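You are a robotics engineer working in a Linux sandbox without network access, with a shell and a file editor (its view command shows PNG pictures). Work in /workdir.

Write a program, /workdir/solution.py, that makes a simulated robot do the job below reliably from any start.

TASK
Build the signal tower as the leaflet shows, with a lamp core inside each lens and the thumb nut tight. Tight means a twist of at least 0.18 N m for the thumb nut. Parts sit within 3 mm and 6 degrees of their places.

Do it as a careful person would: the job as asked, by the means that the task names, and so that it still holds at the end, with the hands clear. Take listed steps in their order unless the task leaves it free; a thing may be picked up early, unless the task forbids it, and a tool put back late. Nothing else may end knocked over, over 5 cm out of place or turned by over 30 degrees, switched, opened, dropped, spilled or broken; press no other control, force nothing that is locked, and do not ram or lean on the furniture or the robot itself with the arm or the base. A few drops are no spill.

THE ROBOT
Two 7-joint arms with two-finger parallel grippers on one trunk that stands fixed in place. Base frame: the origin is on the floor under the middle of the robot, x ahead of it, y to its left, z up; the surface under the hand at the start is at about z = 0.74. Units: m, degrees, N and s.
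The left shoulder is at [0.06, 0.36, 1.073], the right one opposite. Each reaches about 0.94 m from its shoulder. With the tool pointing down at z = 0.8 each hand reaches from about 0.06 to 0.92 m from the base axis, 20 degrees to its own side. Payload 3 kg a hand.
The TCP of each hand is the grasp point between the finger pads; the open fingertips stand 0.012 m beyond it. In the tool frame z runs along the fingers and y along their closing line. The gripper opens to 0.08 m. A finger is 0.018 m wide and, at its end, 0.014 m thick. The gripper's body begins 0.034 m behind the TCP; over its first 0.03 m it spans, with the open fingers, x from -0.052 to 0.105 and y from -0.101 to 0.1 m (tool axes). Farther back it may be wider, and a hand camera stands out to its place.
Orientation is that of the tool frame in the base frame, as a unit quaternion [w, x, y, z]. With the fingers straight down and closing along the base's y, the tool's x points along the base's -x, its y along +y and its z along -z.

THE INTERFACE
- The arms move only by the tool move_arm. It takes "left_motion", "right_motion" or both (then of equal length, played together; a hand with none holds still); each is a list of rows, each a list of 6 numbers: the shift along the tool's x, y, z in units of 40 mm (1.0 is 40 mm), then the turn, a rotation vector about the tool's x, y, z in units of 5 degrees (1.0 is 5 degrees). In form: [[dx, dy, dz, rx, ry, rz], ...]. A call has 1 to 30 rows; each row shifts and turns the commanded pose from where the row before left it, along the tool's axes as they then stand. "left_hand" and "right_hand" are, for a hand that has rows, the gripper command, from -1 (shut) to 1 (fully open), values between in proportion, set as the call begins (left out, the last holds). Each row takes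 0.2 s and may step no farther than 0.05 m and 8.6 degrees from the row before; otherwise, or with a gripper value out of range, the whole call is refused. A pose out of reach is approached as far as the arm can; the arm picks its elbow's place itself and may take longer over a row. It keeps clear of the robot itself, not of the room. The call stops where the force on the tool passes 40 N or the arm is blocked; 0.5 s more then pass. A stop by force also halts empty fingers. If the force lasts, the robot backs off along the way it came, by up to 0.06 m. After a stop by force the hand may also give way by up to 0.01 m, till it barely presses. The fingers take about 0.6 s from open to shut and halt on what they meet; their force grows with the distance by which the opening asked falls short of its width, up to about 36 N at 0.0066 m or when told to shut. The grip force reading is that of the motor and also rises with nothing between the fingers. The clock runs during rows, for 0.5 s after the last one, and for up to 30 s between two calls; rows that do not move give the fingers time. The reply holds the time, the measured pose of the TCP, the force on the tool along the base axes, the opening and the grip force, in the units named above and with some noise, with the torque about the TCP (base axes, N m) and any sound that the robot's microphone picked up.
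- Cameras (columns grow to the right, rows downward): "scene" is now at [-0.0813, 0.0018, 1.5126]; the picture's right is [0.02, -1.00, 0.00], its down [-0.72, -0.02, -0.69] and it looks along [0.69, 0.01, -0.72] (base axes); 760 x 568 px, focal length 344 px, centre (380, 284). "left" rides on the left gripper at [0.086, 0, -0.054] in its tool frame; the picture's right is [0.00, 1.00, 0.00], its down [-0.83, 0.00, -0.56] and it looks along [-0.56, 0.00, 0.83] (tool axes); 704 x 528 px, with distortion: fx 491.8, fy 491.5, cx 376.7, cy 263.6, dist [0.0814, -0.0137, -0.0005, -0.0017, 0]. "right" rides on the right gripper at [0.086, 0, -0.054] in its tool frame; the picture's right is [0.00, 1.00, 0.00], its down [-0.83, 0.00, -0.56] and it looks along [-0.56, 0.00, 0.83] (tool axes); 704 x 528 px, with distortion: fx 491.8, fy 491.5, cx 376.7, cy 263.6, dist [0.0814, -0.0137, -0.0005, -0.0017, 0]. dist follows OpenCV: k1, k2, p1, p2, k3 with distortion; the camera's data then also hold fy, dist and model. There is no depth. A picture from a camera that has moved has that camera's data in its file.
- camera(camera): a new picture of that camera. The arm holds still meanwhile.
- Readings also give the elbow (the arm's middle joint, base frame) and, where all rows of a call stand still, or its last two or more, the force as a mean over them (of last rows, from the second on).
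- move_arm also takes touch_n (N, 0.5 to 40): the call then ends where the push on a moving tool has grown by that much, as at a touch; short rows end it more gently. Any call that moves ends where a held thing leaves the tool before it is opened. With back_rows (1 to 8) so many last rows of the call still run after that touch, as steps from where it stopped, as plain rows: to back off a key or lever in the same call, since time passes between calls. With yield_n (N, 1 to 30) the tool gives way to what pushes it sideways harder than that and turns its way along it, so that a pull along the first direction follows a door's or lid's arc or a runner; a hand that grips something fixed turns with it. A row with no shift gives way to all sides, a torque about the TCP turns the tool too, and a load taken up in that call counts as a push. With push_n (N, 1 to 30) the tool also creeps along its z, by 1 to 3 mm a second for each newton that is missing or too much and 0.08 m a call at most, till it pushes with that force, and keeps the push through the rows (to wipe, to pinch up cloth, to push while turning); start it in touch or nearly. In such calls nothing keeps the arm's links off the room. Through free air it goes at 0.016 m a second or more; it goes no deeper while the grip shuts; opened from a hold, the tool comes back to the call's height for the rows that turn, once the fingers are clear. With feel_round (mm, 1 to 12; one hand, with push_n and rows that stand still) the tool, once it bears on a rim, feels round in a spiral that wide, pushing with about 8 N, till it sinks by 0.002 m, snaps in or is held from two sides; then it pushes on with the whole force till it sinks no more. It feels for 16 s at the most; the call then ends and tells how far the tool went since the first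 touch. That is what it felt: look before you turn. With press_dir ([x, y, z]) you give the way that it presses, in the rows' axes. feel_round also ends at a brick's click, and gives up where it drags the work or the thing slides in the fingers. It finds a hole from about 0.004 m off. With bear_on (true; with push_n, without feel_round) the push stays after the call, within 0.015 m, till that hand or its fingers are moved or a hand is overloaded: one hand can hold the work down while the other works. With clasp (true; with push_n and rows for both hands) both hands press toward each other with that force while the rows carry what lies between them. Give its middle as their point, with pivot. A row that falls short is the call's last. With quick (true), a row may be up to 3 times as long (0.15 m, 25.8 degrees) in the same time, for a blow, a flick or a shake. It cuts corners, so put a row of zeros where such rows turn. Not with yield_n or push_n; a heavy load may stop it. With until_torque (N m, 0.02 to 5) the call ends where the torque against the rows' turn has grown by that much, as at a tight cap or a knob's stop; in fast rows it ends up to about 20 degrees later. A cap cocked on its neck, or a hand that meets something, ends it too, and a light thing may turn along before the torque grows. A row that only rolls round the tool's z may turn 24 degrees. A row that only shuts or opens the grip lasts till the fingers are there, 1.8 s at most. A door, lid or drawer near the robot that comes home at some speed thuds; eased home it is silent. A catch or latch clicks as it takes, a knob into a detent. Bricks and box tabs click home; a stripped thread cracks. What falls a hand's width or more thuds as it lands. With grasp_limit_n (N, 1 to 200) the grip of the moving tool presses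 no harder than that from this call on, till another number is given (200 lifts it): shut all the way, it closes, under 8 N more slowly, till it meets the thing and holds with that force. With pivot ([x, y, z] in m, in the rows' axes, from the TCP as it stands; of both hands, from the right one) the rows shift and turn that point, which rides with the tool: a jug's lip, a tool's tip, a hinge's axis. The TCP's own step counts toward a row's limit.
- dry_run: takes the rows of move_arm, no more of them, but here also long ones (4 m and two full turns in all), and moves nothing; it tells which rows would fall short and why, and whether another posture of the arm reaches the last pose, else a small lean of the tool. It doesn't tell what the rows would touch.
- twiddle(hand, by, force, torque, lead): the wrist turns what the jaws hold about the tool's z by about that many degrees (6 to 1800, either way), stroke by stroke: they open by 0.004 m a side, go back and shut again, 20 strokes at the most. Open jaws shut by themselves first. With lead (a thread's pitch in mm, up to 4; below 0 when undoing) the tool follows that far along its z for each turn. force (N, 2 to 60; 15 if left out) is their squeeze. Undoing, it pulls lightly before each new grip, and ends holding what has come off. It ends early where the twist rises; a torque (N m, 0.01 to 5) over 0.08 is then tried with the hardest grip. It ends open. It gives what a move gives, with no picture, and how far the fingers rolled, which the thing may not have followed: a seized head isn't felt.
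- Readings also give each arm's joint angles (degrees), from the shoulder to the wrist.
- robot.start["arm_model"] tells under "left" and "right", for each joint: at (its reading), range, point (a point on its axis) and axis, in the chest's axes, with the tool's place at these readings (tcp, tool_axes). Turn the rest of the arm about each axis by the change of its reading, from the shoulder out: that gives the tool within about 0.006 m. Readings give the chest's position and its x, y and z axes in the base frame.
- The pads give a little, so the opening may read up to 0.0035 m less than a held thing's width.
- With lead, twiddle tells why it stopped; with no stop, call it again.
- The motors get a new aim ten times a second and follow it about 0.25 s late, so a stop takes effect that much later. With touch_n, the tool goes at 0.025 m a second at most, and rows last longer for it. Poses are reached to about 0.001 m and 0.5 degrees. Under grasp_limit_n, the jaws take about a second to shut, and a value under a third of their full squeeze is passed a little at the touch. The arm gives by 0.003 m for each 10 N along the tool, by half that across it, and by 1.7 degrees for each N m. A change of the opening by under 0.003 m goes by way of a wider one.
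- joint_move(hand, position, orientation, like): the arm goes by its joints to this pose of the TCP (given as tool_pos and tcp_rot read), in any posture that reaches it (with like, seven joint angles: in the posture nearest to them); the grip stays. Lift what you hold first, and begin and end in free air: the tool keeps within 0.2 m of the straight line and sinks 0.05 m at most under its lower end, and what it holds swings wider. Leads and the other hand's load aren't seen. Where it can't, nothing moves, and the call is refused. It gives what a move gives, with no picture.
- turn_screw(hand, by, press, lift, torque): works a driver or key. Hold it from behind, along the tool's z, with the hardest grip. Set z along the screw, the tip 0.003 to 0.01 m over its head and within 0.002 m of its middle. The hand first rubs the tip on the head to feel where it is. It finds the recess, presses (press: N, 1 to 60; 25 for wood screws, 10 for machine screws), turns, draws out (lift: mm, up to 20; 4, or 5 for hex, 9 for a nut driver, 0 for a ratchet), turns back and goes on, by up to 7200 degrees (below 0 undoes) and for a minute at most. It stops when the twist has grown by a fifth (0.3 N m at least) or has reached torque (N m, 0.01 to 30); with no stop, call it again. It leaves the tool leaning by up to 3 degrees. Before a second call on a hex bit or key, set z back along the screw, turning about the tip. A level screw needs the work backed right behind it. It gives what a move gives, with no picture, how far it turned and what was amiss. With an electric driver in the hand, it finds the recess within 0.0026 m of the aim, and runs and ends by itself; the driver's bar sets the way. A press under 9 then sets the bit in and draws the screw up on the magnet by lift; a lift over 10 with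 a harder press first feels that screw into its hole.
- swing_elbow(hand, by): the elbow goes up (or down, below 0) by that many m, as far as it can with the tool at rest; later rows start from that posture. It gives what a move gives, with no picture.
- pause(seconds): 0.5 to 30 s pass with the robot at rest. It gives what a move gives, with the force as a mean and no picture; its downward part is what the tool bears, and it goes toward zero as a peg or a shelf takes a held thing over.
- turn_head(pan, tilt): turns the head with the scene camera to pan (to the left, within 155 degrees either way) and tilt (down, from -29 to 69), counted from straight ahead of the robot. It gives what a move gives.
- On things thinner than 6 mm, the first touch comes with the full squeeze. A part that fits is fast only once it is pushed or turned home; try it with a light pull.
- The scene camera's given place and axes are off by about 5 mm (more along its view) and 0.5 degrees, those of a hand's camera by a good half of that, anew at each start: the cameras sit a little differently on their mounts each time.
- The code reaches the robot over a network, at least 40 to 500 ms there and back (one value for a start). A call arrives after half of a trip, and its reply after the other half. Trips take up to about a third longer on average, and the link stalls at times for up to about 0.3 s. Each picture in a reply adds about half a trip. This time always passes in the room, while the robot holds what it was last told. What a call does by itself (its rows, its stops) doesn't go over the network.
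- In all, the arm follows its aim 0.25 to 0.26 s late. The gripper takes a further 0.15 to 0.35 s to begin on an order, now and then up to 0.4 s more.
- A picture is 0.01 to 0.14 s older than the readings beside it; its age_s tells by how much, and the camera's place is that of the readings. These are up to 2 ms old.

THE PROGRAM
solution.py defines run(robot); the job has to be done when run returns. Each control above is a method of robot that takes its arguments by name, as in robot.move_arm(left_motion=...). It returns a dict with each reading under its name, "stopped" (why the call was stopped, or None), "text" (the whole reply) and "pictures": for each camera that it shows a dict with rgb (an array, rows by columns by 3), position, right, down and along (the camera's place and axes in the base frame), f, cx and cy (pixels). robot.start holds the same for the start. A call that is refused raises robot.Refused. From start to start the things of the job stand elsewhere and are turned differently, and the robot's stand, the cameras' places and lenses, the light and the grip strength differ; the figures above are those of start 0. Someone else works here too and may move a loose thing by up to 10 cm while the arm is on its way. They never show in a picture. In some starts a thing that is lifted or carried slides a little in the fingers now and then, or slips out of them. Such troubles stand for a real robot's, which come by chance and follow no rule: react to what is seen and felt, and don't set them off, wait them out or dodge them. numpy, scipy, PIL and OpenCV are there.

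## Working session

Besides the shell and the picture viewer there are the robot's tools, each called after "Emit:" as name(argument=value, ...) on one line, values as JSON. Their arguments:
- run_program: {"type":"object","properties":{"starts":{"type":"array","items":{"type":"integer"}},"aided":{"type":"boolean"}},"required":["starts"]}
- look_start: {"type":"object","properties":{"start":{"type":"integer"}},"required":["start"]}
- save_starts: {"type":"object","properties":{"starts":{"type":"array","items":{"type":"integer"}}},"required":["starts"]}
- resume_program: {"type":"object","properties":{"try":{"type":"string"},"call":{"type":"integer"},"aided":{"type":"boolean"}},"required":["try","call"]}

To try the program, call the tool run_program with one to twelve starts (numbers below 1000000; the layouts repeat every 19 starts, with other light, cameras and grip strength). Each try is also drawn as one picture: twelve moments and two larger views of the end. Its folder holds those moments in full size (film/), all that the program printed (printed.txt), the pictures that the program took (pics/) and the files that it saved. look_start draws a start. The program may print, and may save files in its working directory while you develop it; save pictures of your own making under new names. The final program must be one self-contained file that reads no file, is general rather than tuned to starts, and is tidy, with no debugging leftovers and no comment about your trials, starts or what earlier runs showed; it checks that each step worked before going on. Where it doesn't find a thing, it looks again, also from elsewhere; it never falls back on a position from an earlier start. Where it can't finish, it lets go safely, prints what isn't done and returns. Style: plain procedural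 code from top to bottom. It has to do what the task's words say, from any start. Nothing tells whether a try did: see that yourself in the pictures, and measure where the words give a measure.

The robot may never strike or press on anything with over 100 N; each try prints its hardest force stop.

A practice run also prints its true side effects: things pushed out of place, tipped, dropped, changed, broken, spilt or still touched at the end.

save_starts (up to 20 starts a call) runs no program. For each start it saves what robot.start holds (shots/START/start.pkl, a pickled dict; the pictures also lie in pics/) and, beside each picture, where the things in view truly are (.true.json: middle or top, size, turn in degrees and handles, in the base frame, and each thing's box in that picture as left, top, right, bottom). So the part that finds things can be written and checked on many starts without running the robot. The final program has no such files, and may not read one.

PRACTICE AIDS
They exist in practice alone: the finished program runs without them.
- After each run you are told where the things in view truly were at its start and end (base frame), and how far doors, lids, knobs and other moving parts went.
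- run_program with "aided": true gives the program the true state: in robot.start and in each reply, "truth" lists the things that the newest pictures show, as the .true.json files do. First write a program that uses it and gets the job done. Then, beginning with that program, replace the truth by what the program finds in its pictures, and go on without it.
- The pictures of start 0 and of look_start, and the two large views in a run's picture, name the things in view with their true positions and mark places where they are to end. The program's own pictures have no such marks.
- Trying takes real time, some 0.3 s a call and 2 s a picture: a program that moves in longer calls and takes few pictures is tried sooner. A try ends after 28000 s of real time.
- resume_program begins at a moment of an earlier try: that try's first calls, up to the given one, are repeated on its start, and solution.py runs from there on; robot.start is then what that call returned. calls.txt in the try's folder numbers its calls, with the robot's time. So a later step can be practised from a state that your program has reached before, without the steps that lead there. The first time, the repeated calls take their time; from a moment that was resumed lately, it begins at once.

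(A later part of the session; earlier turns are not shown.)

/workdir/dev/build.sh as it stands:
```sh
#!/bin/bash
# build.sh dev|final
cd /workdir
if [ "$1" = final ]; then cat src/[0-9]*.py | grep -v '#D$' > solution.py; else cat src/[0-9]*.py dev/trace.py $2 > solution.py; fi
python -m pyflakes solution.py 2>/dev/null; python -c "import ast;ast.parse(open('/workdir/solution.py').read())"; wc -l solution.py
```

```bash
cd /workdir; dev/build.sh final; grep -n -i "trace\|blame\|checkpoint\|#D\|debug\|truth\|trial\|start [0-9]" solution.py; awk 'length>120' solution.py | wc -l; sed -n 1,420p solution.py
```

```text
1733 solution.py
286:            trial = shifted(pose, x @ freedom)
287:            return np.concatenate([misfit(view, trial, pairs) for view, pairs in found])
759:    return any(hand == other and np.linalg.norm(place - at) < 0.015 and np.trace(axes.T @ turned) > 2.9
1058:            trial, errors = x * spread, []
1060:                view, pose = remount(view, trial[:6]), upright(foot + trial[6:9])
1061:                errors += [misfit(view, pose, pairs) + trial[9] * (pairs is features[0]) for pairs in features]
0
"""Builds the signal tower: threads the parts on the rod in the leaflet's order and tightens the nut.

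All parts are round, so each is found and measured by fitting its drawn outline to the edges in
the hand cameras' pictures. Lengths are in metres and angles in degrees, unless marked otherwise.
"""
from itertools import product

import cv2
import numpy as np
from scipy.ndimage import binary_erosion, distance_transform_edt, gaussian_filter1d, maximum_filter
from scipy.spatial import cKDTree
from scipy.spatial.transform import Rotation

MM = 0.001
UP = np.array([0.0, 0.0, 1.0])
HANDS = ("left", "right")

# The hand camera on its mount, in the tool frame (columns: right, down, along).
CAMERA_AT = np.array([0.0862, 0.0, -0.0542])
CAMERA_AXES = np.array([[0.0, -0.82693, -0.56231], [1.0, 0.0, 0.0], [0.0, -0.56231, 0.82693]])
TABLE_BLUE = np.array([103.0, 125.0, 146.0])

# Shapes in mm, as circles (radius, height over the underside): those that make the outline, those that show
# on top, those whose near half shows, and those that show from under. The face is a flat ring (inner, outer, height).
LENS = {"outline": [(24.9, 0), (24.9, 30)], "marks": [(22.2, 30)], "creases": [], "under": [(22.2, 0)],
        "face": (22, 25, 30)}
SHAPES = {
    "lamp core": {"colour": "white", "outline": [(11, 0), (11, 22.7)], "marks": [(3.55, 22.2)],
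                  "creases": [(11, 22.5)], "under": [(3.55, 0.5)], "face": (5, 10, 23)},
    "green lens": {"colour": "green", **LENS},
    "orange lens": {"colour": "amber", **LENS},
    "red lens": {"colour": "red", **LENS},
    "divider disc": {"colour": "black", "outline": [(25.5, 3.3), (25.5, 10.8), (19.8, 14)], "marks": [(4.6, 14)],
                     "creases": [(21.3, 11.3)], "under": [(4.6, 0)], "face": (6, 24, 12)},
    "buzzer": {"colour": "grey", "outline": [(19.8, 0), (25, 3), (25, 24.1), (24.5, 24.6)], "marks": [(3.6, 24.6)],
               "creases": [(25, 24.1)], "under": [(4.6, 0)], "face": (6, 24, 25)},
    "top cover": {"colour": "black", "outline": [(25, 0), (25, 9), (11, 14)], "marks": [(3.6, 14)],
                  "creases": [(25, 9)], "under": [(4.6, 0)], "face": (6, 24, 10)},
    "thumb nut": {"colour": "amber", "outline": [(9, 0), (12.6, 4.7), (12.6, 15.8)], "marks": [(4.1, 15.8)],
                  "creases": [(12.6, 15.7)], "under": [(8.9, 0), (4.1, 0)], "face": (5, 12, 16)},
    "base": {"colour": "black", "outline": [(44.85, 0), (44.85, 5), (43.9, 6), (25, 35.5)], "marks": [],
             "creases": [], "under": [], "face": (8, 43, 7)},
}
ONE_WAY_UP = ("buzzer", "top cover", "thumb nut")
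DISCS = ("divider disc", "top cover")
ROD = [(2.9, 40), (2.9, 188.8), (2.2, 189.8)]
THREAD = [(2.9, 172), (2.9, 188.8), (2.2, 189.8)]

ROD_TOP = 0.190
LEAFLET = (0.145, 0.42, 0.287)  # depth of its foot, width, height
LEAFLET_SLOPE = 2.75
TABLE_Z = 0.74
CELL = 0.004  # of the table's map

# The leaflet's steps: the part, and the height of its underside over the table when it is home.
STEPS = [("lamp core", 0.038), ("green lens", 0.035), ("divider disc", 0.0618),
         ("lamp core", 0.0758), ("orange lens", 0.0728), ("divider disc", 0.0997),
         ("lamp core", 0.1137), ("red lens", 0.1107), ("buzzer", 0.1376),
         ("top cover", 0.1624), ("thumb nut", 0.1763)]

# With the tool leaning this far, the rod passes in front of the hand, so a lens is taken to its seat.
LENS_LEAN = 62
RIGHTING_LEAN = -28  # a fallen part is gripped at this lean and set down at a much higher one
GRIP_FORCE = 20.0
SURE = 0.72  # the score of a part that is clearly recognised
EASY = 220  # the cost of a plan that leaves room to spare
TIGHT = 0.18
NUT_TORQUE = 0.27


class Trouble(Exception):
    """A step could not be done."""


# ---------------------------------------------------------------- pictures

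def turn(axis, degrees):
    cos, sin = np.cos(np.radians(degrees)), np.sin(np.radians(degrees))
    return np.array({"x": [[1, 0, 0], [0, cos, -sin], [0, sin, cos]], "y": [[cos, 0, sin], [0, 1, 0], [-sin, 0, cos]],
                     "z": [[cos, -sin, 0], [sin, cos, 0], [0, 0, 1]]}[axis])


def wrapped(degrees):
    return (degrees + 180) % 360 - 180


def upright(place):
    return np.array(place, float), np.eye(3)


def size_of(name):
    """A part's width and height."""
    return np.max(SHAPES[name]["outline"], axis=0) * [2 * MM, MM]


def new_part(name, place, score=1.0, tilt=0, heading=0.0):
    """A loose part over a place on the table. A tilt of 90 lays it down with its top toward heading."""
    return {"name": name, "place": place, "scores": {name: score}, "tilt": tilt, "heading": heading, "known": True}


def resting_pose(part):
    """The middle of a loose part's underside, and its axes."""
    (width, height), axes = size_of(part["name"]), turn("z", part["heading"]) @ turn("y", part["tilt"])
    return part["place"] + UP * (width if part["tilt"] == 90 else height) / 2 - axes[:, 2] * height / 2, axes


def colour_masks(rgb):
    """One mask for each colour of the job, from a picture that is balanced on the table."""
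    hsv = cv2.cvtColor(cv2.GaussianBlur(rgb, (0, 0), 0.8), cv2.COLOR_RGB2HSV)
    hue, sat, val = hsv[..., 0], hsv[..., 1], hsv[..., 2]
    blue = (hue > 185) & (hue < 240)
    masks = {"table": blue & (sat > 0.17) & (sat < 0.55) & (val > 62),
             "green": (hue > 90) & (hue < 175) & (sat > 0.35),
             "amber": (hue > 16) & (hue < 62) & (sat > 0.38),
             "red": ((hue > 325) | (hue < 14)) & (sat > 0.35),
             "white": (sat < 0.17) & (val > 135),
             "grey": (sat < 0.15) & (val > 80) & (val < 175),
             "black": ((sat < 0.17) & (val < 105)) | ((sat < 0.4) & (val < 55))}
    return {name: mask.astype(np.float32) for name, mask in masks.items()}


def remount(view, mount):
    """The view as it is with the camera shifted and turned on its mount."""
    at, axes = view["given"]
    return {**view, "at": at + axes @ mount[:3], "axes": axes @ Rotation.from_rotvec(mount[3:]).as_matrix()}


def make_view(picture, mount):
    rgb = picture["rgb"].astype(np.float32)
    blue = (rgb[..., 2] > 1.15 * rgb[..., 0]) & (rgb[..., 2] > 1.04 * rgb[..., 1]) & (rgb[..., 2] > 60)
    if blue.mean() > 0.03:
        rgb *= (TABLE_BLUE / np.median(rgb[blue], axis=0)).astype(np.float32)
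    at = np.array(picture["position"], float)
    axes = Rotation.from_matrix(np.array([picture["right"], picture["down"], picture["along"]]).T).as_matrix()
    tool = axes @ CAMERA_AXES.T
    view = {"rgb": rgb, "masks": colour_masks(rgb), "given": (at, axes), "tool": (at - tool @ CAMERA_AT, tool),
            "focal": np.array([picture["f"], picture.get("fy", picture["f"])]),
            "centre": np.array([picture["cx"], picture["cy"]]), "dist": picture.get("dist", np.zeros(5))}
    return remount(view, mount)


def project(view, points):
    local = (points - view["at"]) @ view["axes"]
    depth = np.maximum(local[..., 2], 1e-3)
    x, y = np.clip(local[..., 0] / depth, -1.5, 1.5), np.clip(local[..., 1] / depth, -1.5, 1.5)
    k1, k2, p1, p2, k3 = view["dist"]
    r2 = x * x + y * y
    gain = 1 + r2 * (k1 + r2 * (k2 + r2 * k3))
    bent = np.stack([x * gain + 2 * p1 * x * y + p2 * (r2 + 2 * x * x),
                     y * gain + p1 * (r2 + 2 * y * y) + 2 * p2 * x * y], axis=-1)
    return bent * view["focal"] + view["centre"]


def sample(image, pixels):
    """The image at a 2-d array of pixel places; zero outside."""
    pixels = pixels.astype(np.float32)
    return cv2.remap(image, pixels[..., 0], pixels[..., 1], cv2.INTER_LINEAR)


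def in_picture(view, pixels, margin=4):
    size = np.array(view["rgb"].shape[1::-1])
    return np.all((pixels > margin) & (pixels < size - 1 - margin), axis=-1)


# ---------------------------------------------------------------- fitting shapes to edges

def circle(radius, height, count):
    angle = np.arange(count) * 2 * np.pi / count
    return np.stack([radius * np.cos(angle), radius * np.sin(angle), np.full(count, height)], axis=1) * MM


def normals_of(start, end):
    step = end - start
    return np.stack([step[:, 1], -step[:, 0]], axis=1) / np.maximum(np.linalg.norm(step, axis=1), 1e-9)[:, None]


def outline_points(view, circles, pose, count=72):
    """Points of a round body that lie on its outline in the picture, and the outward normals there."""
    points = np.concatenate([circle(radius, height, 96) for radius, height in circles])
    pixels = project(view, pose[0] + points @ pose[1].T)
    hull = cv2.convexHull(pixels.astype(np.float32), clockwise=False, returnPoints=False).ravel()
    after = np.roll(hull, -1)
    ends = np.concatenate([[0], np.cumsum(np.linalg.norm(pixels[after] - pixels[hull], axis=1))])
    where = np.interp((np.arange(count) + 0.5) * ends[-1] / count, ends, np.arange(len(ends)))
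    side = np.minimum(where.astype(int), len(hull) - 1)
    share = (where - side)[:, None]
    first, second = hull[side], after[side]
    return points[first] * (1 - share) + points[second] * share, normals_of(pixels[first], pixels[second])


def covered(view, pixels, circles, pose):
    """Which pixels lie on a round body or close beside it."""
    points, normals = outline_points(view, circles, pose)
    limits = np.sum(project(view, pose[0] + points @ pose[1].T) * normals, axis=1)
    return np.all(pixels @ normals.T < limits + 4, axis=-1)


def mark_points(view, points, pose):
    """The points of a circle, and its normals in the picture."""
    pixels = project(view, pose[0] + points @ pose[1].T)
    return points, normals_of(np.roll(pixels, 1, axis=0), np.roll(pixels, -1, axis=0))


def find_edges(view, pixels, normals, reach, colour=None):
    """The best edge along each normal within reach pixels, and its strength.

    With a colour, edges that have it on the inside and not on the outside are preferred."""
    steps = np.arange(-np.ceil(reach) - 3, np.ceil(reach) + 3.01, 0.5)
    lines = pixels[:, None] + steps[None, :, None] * normals[:, None]
    slope = 2 * np.linalg.norm(gaussian_filter1d(sample(view["rgb"], lines), 1.5, axis=1, order=1), axis=2)
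    merit = np.sqrt(slope) * np.exp(-0.5 * (steps / reach) ** 2) * in_picture(view, lines)
    if colour:
        member = sample(view["masks"][colour], lines)
        merit *= (0.4 + np.roll(member, 5, axis=1)) * (1.4 - np.roll(member, -5, axis=1))
    merit *= (slope >= np.roll(slope, 1, axis=1)) & (slope >= np.roll(slope, -1, axis=1))
    rows, best = np.arange(len(pixels)), merit[:, 6:-6].argmax(axis=1) + 6
    before, peak, after = (slope[rows, best + shift] for shift in (-1, 0, 1))
    offset = steps[best] + np.clip(0.25 * (before - after) / np.minimum(before - 2 * peak + after, -1e-6), -0.5, 0.5)
    return pixels + offset[:, None] * normals, peak * (merit[rows, best] > 0)


def match(view, pose, points, normals, reach, colour=None):
    """Pairs points of a body with edges in the picture."""
    edges, strength = find_edges(view, project(view, pose[0] + points @ pose[1].T), normals, reach, colour)
    return {"points": points, "normals": normals, "edges": edges, "weight": np.clip((strength - 1.5) / 4, 0, 1)}


def misfit(view, pose, pairs):
    pixels = project(view, pose[0] + pairs["points"] @ pose[1].T)
    return np.sum((pixels - pairs["edges"]) * pairs["normals"], axis=1)


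def agreement(view, pose, pairs, within=1.2):
    """The share of the points in the picture that lie on a clear edge."""
    shown = in_picture(view, project(view, pose[0] + pairs["points"] @ pose[1].T))
    good = (np.abs(misfit(view, pose, pairs)) < within) & (pairs["weight"] > 0.3) & shown
    return good.sum() / max(shown.sum(), 0.6 * len(shown))


def solve(errors_at, weights, values, scale):
    """One robust least-squares step for values that are counted in units of their prior spread."""
    errors = errors_at(values)
    slopes = np.stack([(errors_at(values + nudge) - errors) / 0.01 for nudge in np.eye(len(values)) * 0.01], axis=1)
    step = np.zeros(len(values))
    for _ in range(8):
        weighted = slopes.T * (weights / (1 + ((errors + slopes @ step) / scale) ** 2))
        step = -np.linalg.solve(weighted @ slopes + np.eye(len(values)), weighted @ errors + values)
    return values + step


def shifted(pose, change):
    return pose[0] + change[:3], Rotation.from_rotvec(change[3:6]).as_matrix() @ pose[1]


def match_shape(view, shape, pose, reach):
    if (view["at"] - pose[0]) @ pose[1][:, 2] < 0:
        shape = {**shape, "marks": shape["under"], "creases": []}
    pairs = [match(view, pose, *outline_points(view, shape["outline"], pose), reach, shape["colour"])]
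    for radius, height in shape["marks"]:
        points = circle(radius, height, 48 if radius > 10 else 20)
        pairs.append(match(view, pose, *mark_points(view, points, pose), min(reach, 5)))
    for radius, height in shape["creases"]:
        points, normals = mark_points(view, circle(radius, height, 60), pose)
        near = np.argsort(points @ pose[1].T @ (pose[0] - view["at"]))[:18]
        pairs.append(match(view, pose, points[near], normals[near], min(reach, 3)))
    for radius, height in shape.get("bore", []):
        points, normals = mark_points(view, circle(radius, height, 60), pose)
        far = np.argsort(points @ pose[1].T @ (view["at"] - pose[0]))[:24]
        pairs.append(match(view, pose, points[far], normals[far], reach))
    return pairs


def fit_shape(views, shape, pose, freedom, reach):
    """Fits a part's pose (middle of its underside, axes) to the views, starting within reach (m).

    Each row of freedom is one way in which the pose may change (shift, turn in radians), as long
    as it is likely to. Returns the pose and a score from 0 to 1 for how well it then agrees."""
    values = np.zeros(len(freedom))
    pixels = reach * views[0]["focal"][0] / np.linalg.norm(pose[0] - views[0]["at"])
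    for window in np.geomspace(max(pixels, 3.0), 1.5, 3 if pixels < 6 else 5):
        now = shifted(pose, values @ freedom)
        found = [(view, pairs) for view in views for pairs in match_shape(view, shape, now, window)]
        weights = np.concatenate([pairs["weight"] for _, pairs in found])

        def errors_at(x):
            trial = shifted(pose, x @ freedom)
            return np.concatenate([misfit(view, trial, pairs) for view, pairs in found])
        values = solve(errors_at, weights, values, max(0.5, window / 4))
    now = shifted(pose, values @ freedom)
    scores = [[agreement(view, now, pairs) for pairs in match_shape(view, shape, now, 2.5)] for view in views]
    return now, float(np.mean([np.average(shares, weights=[0.65, 0.25, 0.1][:len(shares)]) for shares in scores]))


def best_fit(views, shape, starts, freedom):
    """The best of the fits from several starting poses."""
    return max((fit_shape(views, shape, start, freedom, 0.003) for start in starts), key=lambda fit: fit[1])


def freedom_of(flat, height, tilt=0.0):
    """The freedom to shift sideways, to rise and to tip."""
    return np.diag([flat, flat, height, np.radians(tilt), np.radians(tilt), 0.0])[:5 if tilt else 3]


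# ---------------------------------------------------------------- finding parts on the table

def flat_grid(low, high, step, height):
    x, y = np.meshgrid(np.arange(low[0], high[0], step), np.arange(low[1], high[1], step), indexing="ij")
    return np.stack([x, y, np.full_like(x, height)], axis=-1)


def ring_kernel(inner, outer):
    steps = np.arange(-np.ceil(outer), np.ceil(outer) + 1)
    distance = np.hypot(*np.meshgrid(steps, steps))
    kernel = np.clip(outer + 0.5 - distance, 0, 1) * np.clip(distance - inner + 0.5, 0, 1)
    return (kernel / kernel.sum()).astype(np.float32)


def colour_share(view, name, points):
    """The share of the points that the view shows in this part's colour."""
    return float(sample(view["masks"][SHAPES[name]["colour"]], project(view, points)[None]).mean())


def colour_contrast(view, name, pose):
    """How much of the part's top has its colour, and how much of the band round its outline has."""
    shape = SHAPES[name]
    inner, outer, height = shape["face"]
    face = np.concatenate([circle(radius, height, 24) for radius in np.linspace(inner, outer, 4)[1:3]])
    band, _ = outline_points(view, [(radius + 4, level) for radius, level in shape["outline"]], pose)
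    return [colour_share(view, name, pose[0] + points @ pose[1].T) for points in (face, band)]


def detect(view, name, table_z, low, high):
    """Upright parts of one kind between the corners low and high, as (score, place), best first."""
    shape, step = SHAPES[name], 2.5
    inner, outer, height = shape["face"]
    grid = flat_grid(np.array(low) - 0.06, np.array(high) + 0.06, step * MM, table_z + height * MM)
    pixels = project(view, grid)
    own, table = sample(view["masks"][shape["colour"]], pixels), sample(view["masks"]["table"], pixels)
    beside = ring_kernel((outer + 4) / step, (outer + 12) / step)
    fill = cv2.filter2D(own, -1, ring_kernel(inner / step, outer / step))
    merit = (fill - 0.7 * cv2.filter2D(own, -1, beside)) * (cv2.filter2D(table, -1, beside) > 0.2)
    inside = np.all((grid[..., :2] >= low) & (grid[..., :2] <= high), axis=-1)
    peaks = np.argwhere((merit == maximum_filter(merit, int(outer / step) + 3)) & (merit > 0.4) & inside)
    found = []
    for row, column in sorted(peaks, key=lambda peak: -merit[tuple(peak)])[:8]:
        start = np.array([*grid[row, column, :2], table_z])
        if colour_contrast(view, name, upright(start))[1] > 0.6:
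            continue
        pose, score = fit_shape([view], shape, upright(start), freedom_of(0.01, 0.002), 0.005)
        face, band = colour_contrast(view, name, pose)
        score *= min(1.0, face / 0.8) * min(1.0, 1.3 - band)
        if score > 0.45 and all(np.linalg.norm(pose[0] - place) > 0.012 for _, place in found):
            found.append((score, pose[0]))
    return sorted(found, key=lambda item: -item[0])


def patches(views, name, table_z, low, high):
    """The middles of lone patches of a part's colour and roughly its size, however it lies."""
    (width, height), step = size_of(name), 0.002
    grid = flat_grid(low, high, step, table_z + min(width, height) / 2)
    pixels = [project(view, grid) for view in views]
    shown = np.maximum(1, np.sum([in_picture(view, at) for view, at in zip(views, pixels)], axis=0))
    own, table = (sum(sample(view["masks"][colour], at) for view, at in zip(views, pixels)) / shown
                  for colour in (SHAPES[name]["colour"], "table"))
    table = cv2.filter2D(table, -1, ring_kernel(width / step, 1.3 * width / step))
    mask = cv2.morphologyEx((own > 0.45).astype(np.uint8), cv2.MORPH_CLOSE, np.ones((3, 3)))
    _, _, stats, middles = cv2.connectedComponentsWithStats(mask)
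    return [np.append(grid[row, column, :2], table_z)
            for area, (column, row) in zip(stats[1:, cv2.CC_STAT_AREA] * step ** 2, middles[1:].round().astype(int))
            if 0.3 * width * height < area < 2.5 * width ** 2 and table[row, column] > 0.4]


def best_silhouette(views, part):
    """The pose near a resting part's own at which its outline best divides it from the table."""
    (at, axes), merit = resting_pose(part), 0.0
    shifts = flat_grid((-0.012, -0.012), (0.012, 0.012), 0.0012, 0).reshape(-1, 1, 3)
    for view in views:
        points, normals = outline_points(view, SHAPES[part["name"]]["outline"], (at, axes), 36)
        pixels, table = project(view, at + points @ axes.T + shifts), view["masks"]["table"]
        merit += sum(np.sign(step) * sample(table, pixels + step * normals) for step in (-6, -3, 3, 6)).mean(axis=1)
    return at + shifts[merit.argmax(), 0], axes


def spigot_agrees(views, pose):
    """Whether the buzzer's end that is best in view has the dark spigot just if the pose makes it the underside."""
    rise, view = max((((view["at"] - pose[0]) @ pose[1][:, 2], view) for view in views), key=lambda item: abs(item[0]))
    rings = circle(12, 0 if rise < 0 else 24.6, 24), circle(23.3, 3 if rise < 0 else 24.6, 24)
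    middle, rim = (np.median(sample(view["rgb"], project(view, pose[0] + ring @ pose[1].T)[None])) for ring in rings)
    return (middle < 0.75 * rim) == (rise < 0)


def fit_resting(views, name, place):
    """The part of this kind near a place, upright, on its head or on its side, whichever fits the views best."""
    ways = [(0, 0)] + [(180, 0)] * (name in ONE_WAY_UP)
    ways += [(90, heading) for heading in range(0, 360 if name in ONE_WAY_UP else 180, 12) if name not in DISCS]
    freedom, found = np.diag([0.004, 0.004, 0.0005, 0, 0, 0.15])[[0, 1, 2, 5]], []
    for tilt, heading in ways:
        start = best_silhouette(views, new_part(name, place, 0, tilt, heading))
        (at, axes), score = fit_shape(views, SHAPES[name], start, freedom[:3 + (tilt == 90)], 0.003)
        score -= 0.3 * (name == "buzzer" and not spigot_agrees(views, (at, axes)))
        middle = np.append((at + axes[:, 2] * size_of(name)[1] / 2)[:2], place[2])
        found.append(new_part(name, middle, score, tilt, np.degrees(np.arctan2(axes[1, 2], axes[0, 2]))))
    return max(found, key=lambda part: part["scores"][name])


# ---------------------------------------------------------------- the arm's shape and room to move

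def tool_axes(heading, lean, roll=0):
    """The tool with its camera toward heading. A lean tips the fingers that way, a roll tips them sideways."""
    return turn("z", heading) @ turn("y", -lean) @ turn("x", roll + 180)


def lean_of(axes):
    return np.degrees(np.arcsin(axes[2, 0]))


def forward(job, hand, joints):
    """The tool's place and axes for these joint angles, and each joint's point and axis."""
    model = job["arm_model"][hand]
    points, axes = np.array(model["point"]) + job["chest"], np.array(model["axis"])
```

```bash
cd /workdir; sed -n 420,860p solution.py
```

```text
    points, axes = np.array(model["point"]) + job["chest"], np.array(model["axis"])
    turns = Rotation.from_rotvec(axes * np.radians(joints - model["at"])[:, None]).as_matrix()
    rotation, shift = np.eye(3), np.zeros(3)
    for index, joint in enumerate(turns):
        pivot = rotation @ points[index] + shift
        axes[index] = rotation @ axes[index]
        rotation = rotation @ joint
        shift = pivot - rotation @ points[index]
        points[index] = pivot
    return rotation @ (model["tcp"] + job["chest"]) + shift, rotation @ np.array(model["tool_axes"]).T, points, axes


def inverse(job, hand, place, axes, joints, keep_swing=False):
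    """The joint angles with which the arm gets to a pose from the given ones, or None."""
    moving, stride = ([1, 1, 0, 1, 1, 1, 1], 25) if keep_swing else (1, 10)
    for _ in range(16):
        at, now, points, lines = forward(job, hand, joints)
        error = np.concatenate([place - at, 0.3 * Rotation.from_matrix(axes @ now.T).as_rotvec()])
        if np.linalg.norm(error) < 0.002:
            return joints
        slopes = np.vstack([np.cross(lines, at - points).T, 0.3 * lines.T]) * moving
        step = np.degrees(slopes.T @ np.linalg.solve(slopes @ slopes.T + 3e-4 * np.eye(6), error))
        joints = joints + step * min(1.0, stride / np.abs(step).max())
    return None


def shoulder_of(job, hand):
    return job["chest"] + job["arm_model"][hand]["point"][0]


def other_hand(hand):
    return HANDS[hand == "left"]


def nearer_hand(job, place):
    return min(HANDS, key=lambda hand: np.linalg.norm(shoulder_of(job, hand) - place))


def bearing(job, hand, place):
    offset = place - shoulder_of(job, hand)
    return np.degrees(np.arctan2(offset[1], offset[0]))


def in_reach(job, hand, place, axes):
    return np.linalg.norm(place - 0.23 * axes[:, 2] - shoulder_of(job, hand)) < 0.81


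def usable(job, hand, joints):
    """Whether joint angles lie well inside their ranges, with the elbow and the wrist bent."""
    low, high = np.array(job["arm_model"][hand]["range"], float).T
    low[[3, 5]] = 24, 0
    return joints is not None and np.all((joints > low + 14) & (joints < high - 14))


def posture(job, hand, place, axes, swing=0):
    """Usable joint angles for a pose, with the elbow swung out by this much, or None."""
    if not in_reach(job, hand, place, axes):
        return None
    model = job["arm_model"][hand]
    joints = np.array([bearing(job, hand, place) * model["axis"][0][2], 35, 0, 100, 0, 45, 0])
    _, plain, _, lines = forward(job, hand, joints)
    tip = Rotation.align_vectors([plain[:, 2]], [axes[:, 2]])[0].as_matrix()
    joints[6] = np.degrees(Rotation.from_matrix(tip @ axes @ plain.T).as_rotvec() @ lines[6])
    joints[[0, 2]] += -0.8 * swing, swing
    joints = inverse(job, hand, place, axes, joints, keep_swing=True)
    if joints is not None:
        joints[6] = wrapped(joints[6] - np.mean(model["range"][6])) + np.mean(model["range"][6])
    return joints if usable(job, hand, joints) else None


def strain(joints):
    """How awkward a posture is: the arm stretched, the wrist straight or a joint near its end."""
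    return (2 * max(0, 60 - joints[3]) + 1.5 * max(0, 45 - joints[5]) + 0.5 * max(0, abs(joints[4]) - 70)
            + max(0, abs(joints[6] + 45) - 120))


def hand_boxes(opening):
    """The gripper in its own frame, in mm and for y >= 0, as boxes (middle, half size): fingertip first."""
    side = opening / MM / 2
    return np.array([[0, side + 7, 1, 9, 7, 11], [0, side + 17, -22, 11, 10, 12], [0, 0, -70, 21, 101, 36],
                     [-38, 0, -65, 14, 17, 20], [90, 0, -65, 18, 15, 17], [55, 0, -82, 30, 8, 15],
                     [0, 40, -125, 45, 50, 20]])


def hand_clearance(cloud, place, axes, opening):
    """The least distance between the obstacle points and the gripper, up to 0.05 m."""
    local = (cloud - place) @ axes / MM
    local[:, 1] = np.abs(local[:, 1])
    least = 50.0
    for box in hand_boxes(opening):
        excess = np.abs(local - box[:3]) - box[3:]
        excess = excess[excess.max(axis=1) < least]
        distances = np.linalg.norm(np.maximum(excess, 0), axis=1) + np.minimum(excess.max(axis=1), 0)
        least = distances.min(initial=least)
    return least * MM


def bar_distance(points, start, end, radius):
    line = end - start
    share = np.clip((points - start) @ line / (line @ line), 0, 1)
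    return np.linalg.norm(points - start - share[:, None] * line, axis=1) - radius


def arm_clearance(job, hand, cloud, joints):
    """The least distance between the obstacle points and the wrist or the forearm, up to 0.05 m."""
    place, axes, points, lines = forward(job, hand, joints)
    wrist, inward = points[4], lines[5] * (-1 if hand == "left" else 1)
    forearm = wrist + 0.22 * lines[4] * np.sign((points[3] - wrist) @ lines[4])
    bars = [(place - 0.15 * axes[:, 2], place - 0.25 * axes[:, 2], 0.048),
            (wrist - 0.022 * inward, place - 0.207 * axes[:, 2], 0.05),
            (wrist - 0.015 * inward, wrist + 0.085 * inward, 0.052),
            (wrist + 0.08 * inward, forearm + 0.02 * inward, 0.047), (forearm, points[3], 0.06)]
    return min(bar_distance(cloud[::3], *bar).min(initial=0.05) for bar in bars)


def crowding(room):
    return 300 * max(0.0, 1 - room / 0.025) ** 2


def stance(job, hand, cloud, place, axes):
    """How awkward it is to come straight down to a pose (infinite where the arm can't), and the elbow's swing."""
    best = np.inf, 0
    for swing in 0, 30, -30, 60, -60:
        high = posture(job, hand, np.append(place[:2], safe_level(job)), axes, swing)
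        low = None if high is None else inverse(job, hand, place, axes, high)
        if low is None and swing == 0:
            break
        room = arm_clearance(job, hand, cloud, low) if usable(job, hand, low) else 0
        if room > 0.009:
            best = min(best, (max(strain(low), strain(high)) + crowding(room - 0.005) + 0.5 * abs(swing), swing))
        if room > 0.025:
            break
    return best


def body_points(place, width, height):
    """Points on the side and the top of an upright cylinder."""
    radius, levels = width / 2 / MM, np.linspace(0, height, int(height / 0.008) + 2) / MM
    rings = [circle(radius, level, max(4, int(radius))) for level in levels]
    return place + np.concatenate(rings + [circle(radius / 2, height / MM, 8)])


def part_points(part):
    width, height = size_of(part["name"])
    return body_points(part["place"], *((np.hypot(width, height), width) if part["tilt"] == 90 else (width, height)))


def leaflet_points(place, axes):
    """Points on the leaflet's face and on the sides of the wedge under it."""
    depth, width, height = LEAFLET
    level, side = np.meshgrid(np.arange(0, height, 0.0045), np.linspace(-width / 2, width / 2, 90))
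    face = np.stack([level / LEAFLET_SLOPE, side, level], axis=-1).reshape(-1, 3)
    along, end, level = np.meshgrid(np.arange(0, depth, 0.006), [-0.5, 0.5], np.arange(0.004, height, 0.006))
    wedge = (level < LEAFLET_SLOPE * along) & ((along < height / LEAFLET_SLOPE) | (level < 0.005))
    ends = np.stack([along, end * width, level], axis=-1)[wedge]
    return place + np.concatenate([face, ends]) @ axes.T


def tower_sizes(job):
    """The widths and heights of the base's flange, the stack and the rod."""
    return (0.092, 0.01), (0.052, job["stack"]), (0.006, ROD_TOP)


def obstacles(job, but=None, tower=True):
    """Points on all that the arm must keep off, except one loose part."""
    clouds = [job["surroundings"]] + [leaflet_points(*pose) for pose in job["leaflet"]]
    if tower and job["tower"] is not None:
        clouds += [body_points(job["tower"], *size) for size in tower_sizes(job)]
    clouds += [part_points(part) for part in job["loose"] if part is not but]
    return np.concatenate(clouds)


def around(cloud, place, radius):
    return cloud[np.linalg.norm(cloud - place, axis=1) < radius]


# ---------------------------------------------------------------- moving

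def command(job, control, **arguments):
    """Calls the robot, keeps its readings and notices when a held part is lost."""
    reply = job["now"] = getattr(job["robot"], control)(**arguments)
    held = job["held"]
    if held and ("left the tool" in (reply["stopped"] or "") or reply[held["hand"] + "_finger_gap"] < held["gap"] / 2):
        job["held"] = None
        raise Trouble("the %s slipped out of the fingers" % held["name"])
    return reply


def look(job, hand):
    return make_view(job["robot"].camera(camera=hand)["pictures"][hand], job["mount"][hand])


def tool_pose(job, hand):
    w, x, y, z = job["now"][hand + "_tcp_rot"]
    return np.array(job["now"][hand + "_tool_pos"]), Rotation.from_quat([x, y, z, w]).as_matrix()


def reading_offset(job, hand, view):
    """What to add to a place measured in this view to get it in the terms of the tool's readings."""
    return tool_pose(job, hand)[0] - view["tool"][0]


def rows_between(start, end, step):
    rotation = Rotation.from_matrix(start[1].T @ end[1]).as_rotvec()
    count = int(max(np.linalg.norm(end[0] - start[0]) / step, np.degrees(np.linalg.norm(rotation)) / 8)) + 1
    rows = []
    for index in range(count):
        axes = start[1] @ Rotation.from_rotvec(rotation * index / count).as_matrix()
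        shift = axes.T @ (end[0] - start[0]) / count
        rows.append(np.concatenate([shift / 0.04, np.degrees(rotation) / count / 5]).tolist())
    return rows


def follow(job, hand, poses, step=0.04, opening=None, **options):
    """Moves the tool through the poses and lets it come to rest; returns whether nothing stopped it."""
    path = [tool_pose(job, hand)] + list(poses)
    rows = [row for start, end in zip(path, path[1:]) for row in rows_between(start, end, step)] + [[0.0] * 6]
    if opening is not None:
        options[hand + "_hand"] = float(np.clip(opening / 0.04 - 1, -1, 1))
    for first in range(0, len(rows), 30):
        if command(job, "move_arm", **{hand + "_motion": rows[first:first + 30]}, **options)["stopped"]:
            return False
    return True


def shift_by(job, hand, shift, **options):
    place, axes = tool_pose(job, hand)
    return follow(job, hand, [(place + shift, axes)], **options)


def settle(job, hand, place, axes, within=0.6 * MM, tries=4):
    """Closes in on a pose by the readings; returns the distance that is left."""
    for attempt in range(tries + 1):
        at, now = tool_pose(job, hand)
        left = np.linalg.norm((place - at) * [1, 1, 0.5])
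        askew = np.degrees(Rotation.from_matrix(axes @ now.T).magnitude()) > 0.5
        if (left < within and not askew) or attempt == tries:
            return left
        if not follow(job, hand, [(at + (place - at) * (1.0 if left > 0.002 else 0.8), axes if askew else now)], 0.02):
            raise Trouble("the %s hand met something" % hand)


def set_grip(job, hand, opening, force=GRIP_FORCE):
    """Sets the opening (0 grips); returns the opening that the fingers reach."""
    job["held"] = None
    order = {hand + "_motion": [[0.0] * 6], hand + "_hand": float(np.clip(opening / 0.04 - 1, -1, 1))}
    return command(job, "move_arm", grasp_limit_n=force, **order)[hand + "_finger_gap"]


def safe_level(job):
    return job["table"] + ROD_TOP + 0.05


def crossing(job, hand, place, axes, level):
    """Poses at one height from over the tool to over a place, turning as the joints would."""
    at, now = tool_pose(job, hand)
    first = np.array(job["now"][hand + "_joint angles"])
    last = posture(job, hand, np.append(place[:2], level), axes)
    if last is None:
        last = posture(job, hand, place, axes)
    if last is None:
        raise Trouble("a pose is out of reach")
    shares = np.linspace(0, 1, int(np.abs(last - first).max() / 25) + 3)
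    poses = [(at, now)] + [forward(job, hand, first + (last - first) * share)[:2] for share in shares[1:-1]]
    return [(np.append(point[:2], level), turned) for point, turned in poses + [(place, axes)]]


def set_elbow(job, hand, cloud, place, axes):
    """Before going down to a pose, changes the arm's posture if the present one lacks room there."""
    joints = inverse(job, hand, place, axes, np.array(job["now"][hand + "_joint angles"]))
    if joints is not None and arm_clearance(job, hand, cloud, joints) > 0.022 and joints[5] > 20:
        return
    like = posture(job, hand, *tool_pose(job, hand), stance(job, hand, cloud, place, axes)[1])
    if like is not None and np.abs(like - job["now"][hand + "_joint angles"]).max() > 4:
        command(job, "joint_move", hand=hand, position=list(job["now"][hand + "_tool_pos"]),
                orientation=list(job["now"][hand + "_tcp_rot"]), like=like.tolist())


def travel(job, hand, place, axes, opening=None, deeper=0.0, alone=True, gently=False):
    """Goes up, across above the rod and down to a pose, from which the tool may then go deeper."""
    if alone and other_hand(hand) in job["out"]:
        park(job, other_hand(hand))
    job["out"].add(hand)
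    cloud, start = obstacles(job), tool_pose(job, hand)
    for level in max(safe_level(job), min(place[2], start[0][2])) + np.array([0.0, 0.04, 0.09]):
        path = crossing(job, hand, place, axes, level)
        if min(hand_clearance(cloud, *pose, 0.08) for pose in path) > 0.015:
            break
    rise = [path[0]] * 2 if start[0][2] < level - 0.002 else []
    over = np.append(place[:2], max(level, place[2])), axes
    arrived = follow(job, hand, rise + path[1:-1] + [over], opening=opening)
    if arrived and place[2] - deeper < job["table"] + ROD_TOP:
        set_elbow(job, hand, cloud, place - deeper * UP, axes)
    if arrived and place[2] < level - 0.002:
        arrived = follow(job, hand, [over, (place, axes)], **({"touch_n": 8} if gently else {}))
    if not arrived or np.linalg.norm(tool_pose(job, hand)[0] - place) > 0.012:
        raise Trouble("the %s arm did not get to where it should" % hand)


def parking_place(job, hand):
    return np.array([0.45, (0.46 if hand == "left" else -0.46) + 0.5 * job["tower"][1], job["table"] + 0.34])


def park(job, hand):
    travel(job, hand, parking_place(job, hand), tool_axes(180, 0), alone=False)
    job["out"].discard(hand)


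def clear_hands(job):
    for hand in sorted(job["out"]):
        park(job, hand)


# ---------------------------------------------------------------- choosing how to hold a part

def opening_for(name, aside=0.0):
    return min(0.08, size_of(name)[0] + 0.018 + 2 * abs(aside))


def lowest_grip(name, lean, roll=0):
    """How low over the table the tool can get."""
    up, boxes = tool_axes(0, lean, abs(roll))[2], hand_boxes(opening_for(name))
    depths = boxes[:, 3:] @ np.abs(up) - boxes[:, :3] @ up
    return max(depths[0] + 2.5, depths[1:].max() + 4) * MM


def grip_height(name, lean, roll=0):
    """The tool's height that grips an upright part level with its top, or as low as the hand can get."""
    return max(min(size_of(name)[1], 0.024), lowest_grip(name, lean, roll))


def grip_pose(name, place, heading, lean, aside=0.0, roll=0):
    """The tool's pose for a grip. From aside, the shutting fingers draw the part to their middle."""
    offset = [-0.006 * (lean == LENS_LEAN), aside - 0.009 * np.sin(np.radians(roll)), grip_height(name, lean, roll)]
    return place + turn("z", heading) @ offset, tool_axes(heading, lean, roll)


def has_failed(job, hand, place, axes):
    """Whether much the same pose has run into something before."""
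    return any(hand == other and np.linalg.norm(place - at) < 0.015 and np.trace(axes.T @ turned) > 2.9
               for other, at, turned in job["failed"])


def crossing_cost(job, hand, place):
    """What it counts against a hand that a place lies near the other hand."""
    return 1000 * max(0.0, 0.3 - np.linalg.norm((parking_place(job, other_hand(hand)) - place)[:2]))


def best_grip(job, hand, name, place, lean, cloud, limit=np.inf, styles=((0.0, 0),)):
    """The best way to hold a part at a place with this lean, or None if each costs more than limit.

    Each style says how far aside of the part the tool is and by how much it is rolled."""
    options, near = [], around(cloud, place + 0.05 * UP, 0.19)
    easiest = bearing(job, hand, place) + (lean <= 20) * (135 if hand == "left" else 225)
    across = crossing_cost(job, hand, place)
    for heading, (aside, roll) in product(range(0, 360, 10), styles):
        cost = across + 0.1 * abs(wrapped(heading - easiest)) + 25 * (aside != 0) + 70 * (roll != 0)
        pose = grip_pose(name, place, heading, lean, aside, roll)
        if cost < limit and in_reach(job, hand, *pose) and not has_failed(job, hand, *pose):
            room = hand_clearance(near, *pose, opening_for(name, aside))
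            if room > 0.004:
                options.append((cost + crowding(room), heading, aside, roll))
    best = None
    for cost, heading, aside, roll in sorted(options):
        pose = grip_pose(name, place, heading, lean, aside, roll)
        if cost < limit:
            cost += stance(job, hand, cloud, *pose)[0]
        if cost < limit:
            best, limit = {"cost": cost, "hand": hand, "name": name, "pose": pose, "heading": heading, "lean": lean,
                           "aside": aside, "roll": roll}, cost
    return best


def leans_for(name):
    """The leans at which a part can be put on the rod."""
    if name.endswith("lens"):
        return (LENS_LEAN,)
    return (0,) if name == "thumb nut" else (0, 15, -15, 30, 45)


def plan_direct(job, part, name):
    """The best way to take a part to the rod in one go, or None."""
    best, cloud, beside_rod = None, obstacles(job, but=part), obstacles(job, but=part, tower=False)
    seat = next(seat for kind, seat in STEPS[job["step"]:] if kind == name)
    goal = job["tower"] + UP * (seat if name.endswith("lens") else max(seat, ROD_TOP - 0.055))
    for lean, hand in product(leans_for(name), HANDS):
        cost = (abs(lean) * 1.2 * (lean != LENS_LEAN) + 10 * (hand not in job["out"])
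                + 40 * np.linalg.norm(part["place"] - shoulder_of(job, hand)))
        limit = (best["cost"] if best else np.inf) - cost
        grip = limit > 0 and best_grip(job, hand, name, part["place"], lean, cloud, limit)
        end = grip and best_grip(job, hand, name, goal, lean, beside_rod, limit - grip["cost"])
        if end:
            best = {**grip, "cost": cost + grip["cost"] + end["cost"], "part": part, "goal heading": end["heading"]}
    return best


def any_grip(job, part, name, limit=np.inf):
    """The best of all grips on a part, whether or not it serves at the rod, or None."""
    best, cloud, (width, height) = None, obstacles(job, but=part), size_of(name)
    spare = (0.08 - width) / 2 - 0.004
    for lean, hand in product((0, 10, -10, 20, -20, 30, -30, 45, LENS_LEAN), HANDS):
        cost = 80 + 0.6 * abs(lean)
        styles = [(aside, roll) for aside, roll in ((0.0, 0), (spare, 0), (-spare, 0), (0.0, 24), (0.0, -24))
                  if grip_height(name, lean, roll) < height + 0.005 and (width < 0.03 or not roll)]
        grip = best_grip(job, hand, name, part["place"], lean, cloud, limit - cost, styles)
        if grip:
            limit = cost + grip["cost"]
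            best = {**grip, "cost": limit, "part": part}
    return best


def free_spots(job, cloud):
    """Some roomy spots on the table near the tower, the best first."""
    spots, chosen = job["spots"][::13], []
    room = cKDTree(cloud[:, :2]).query(spots[:, :2])[0].clip(max=0.15)
    merit = room - 0.25 * np.linalg.norm(spots - (job["tower"] - [0.08, 0, 0]), axis=1)
    for _ in range(12):
        chosen.append(spots[merit.argmax()])
        merit[np.linalg.norm(spots - chosen[-1], axis=1) < 0.05] = -np.inf
    return chosen


def stack_height(step):
    return max([0.04] + [seat + size_of(name)[1] for name, seat in STEPS[:step]])


def last_step(name):
    return max(step for step, (kind, _) in enumerate(STEPS) if kind == name)


def at_its_turn(job, part, name):
    """The job as it will stand, at the latest, when this part is needed."""
    step = last_step(name)
    others = [other for other in job["loose"] if other is not part and last_step(other["name"]) > step]
    return {**job, "step": step, "stack": stack_height(step), "loose": others + [part], "leaflet": job["leaflet home"]}


def plan_detour(job, part, name, limit=np.inf):
    """A way to move a part to a free spot from which it can later go to the rod in one go, or None."""
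    grip = any_grip(job, part, name, limit)
    cloud = obstacles({**job, "leaflet": job["leaflet"] + job["leaflet home"]}, but=part)
```

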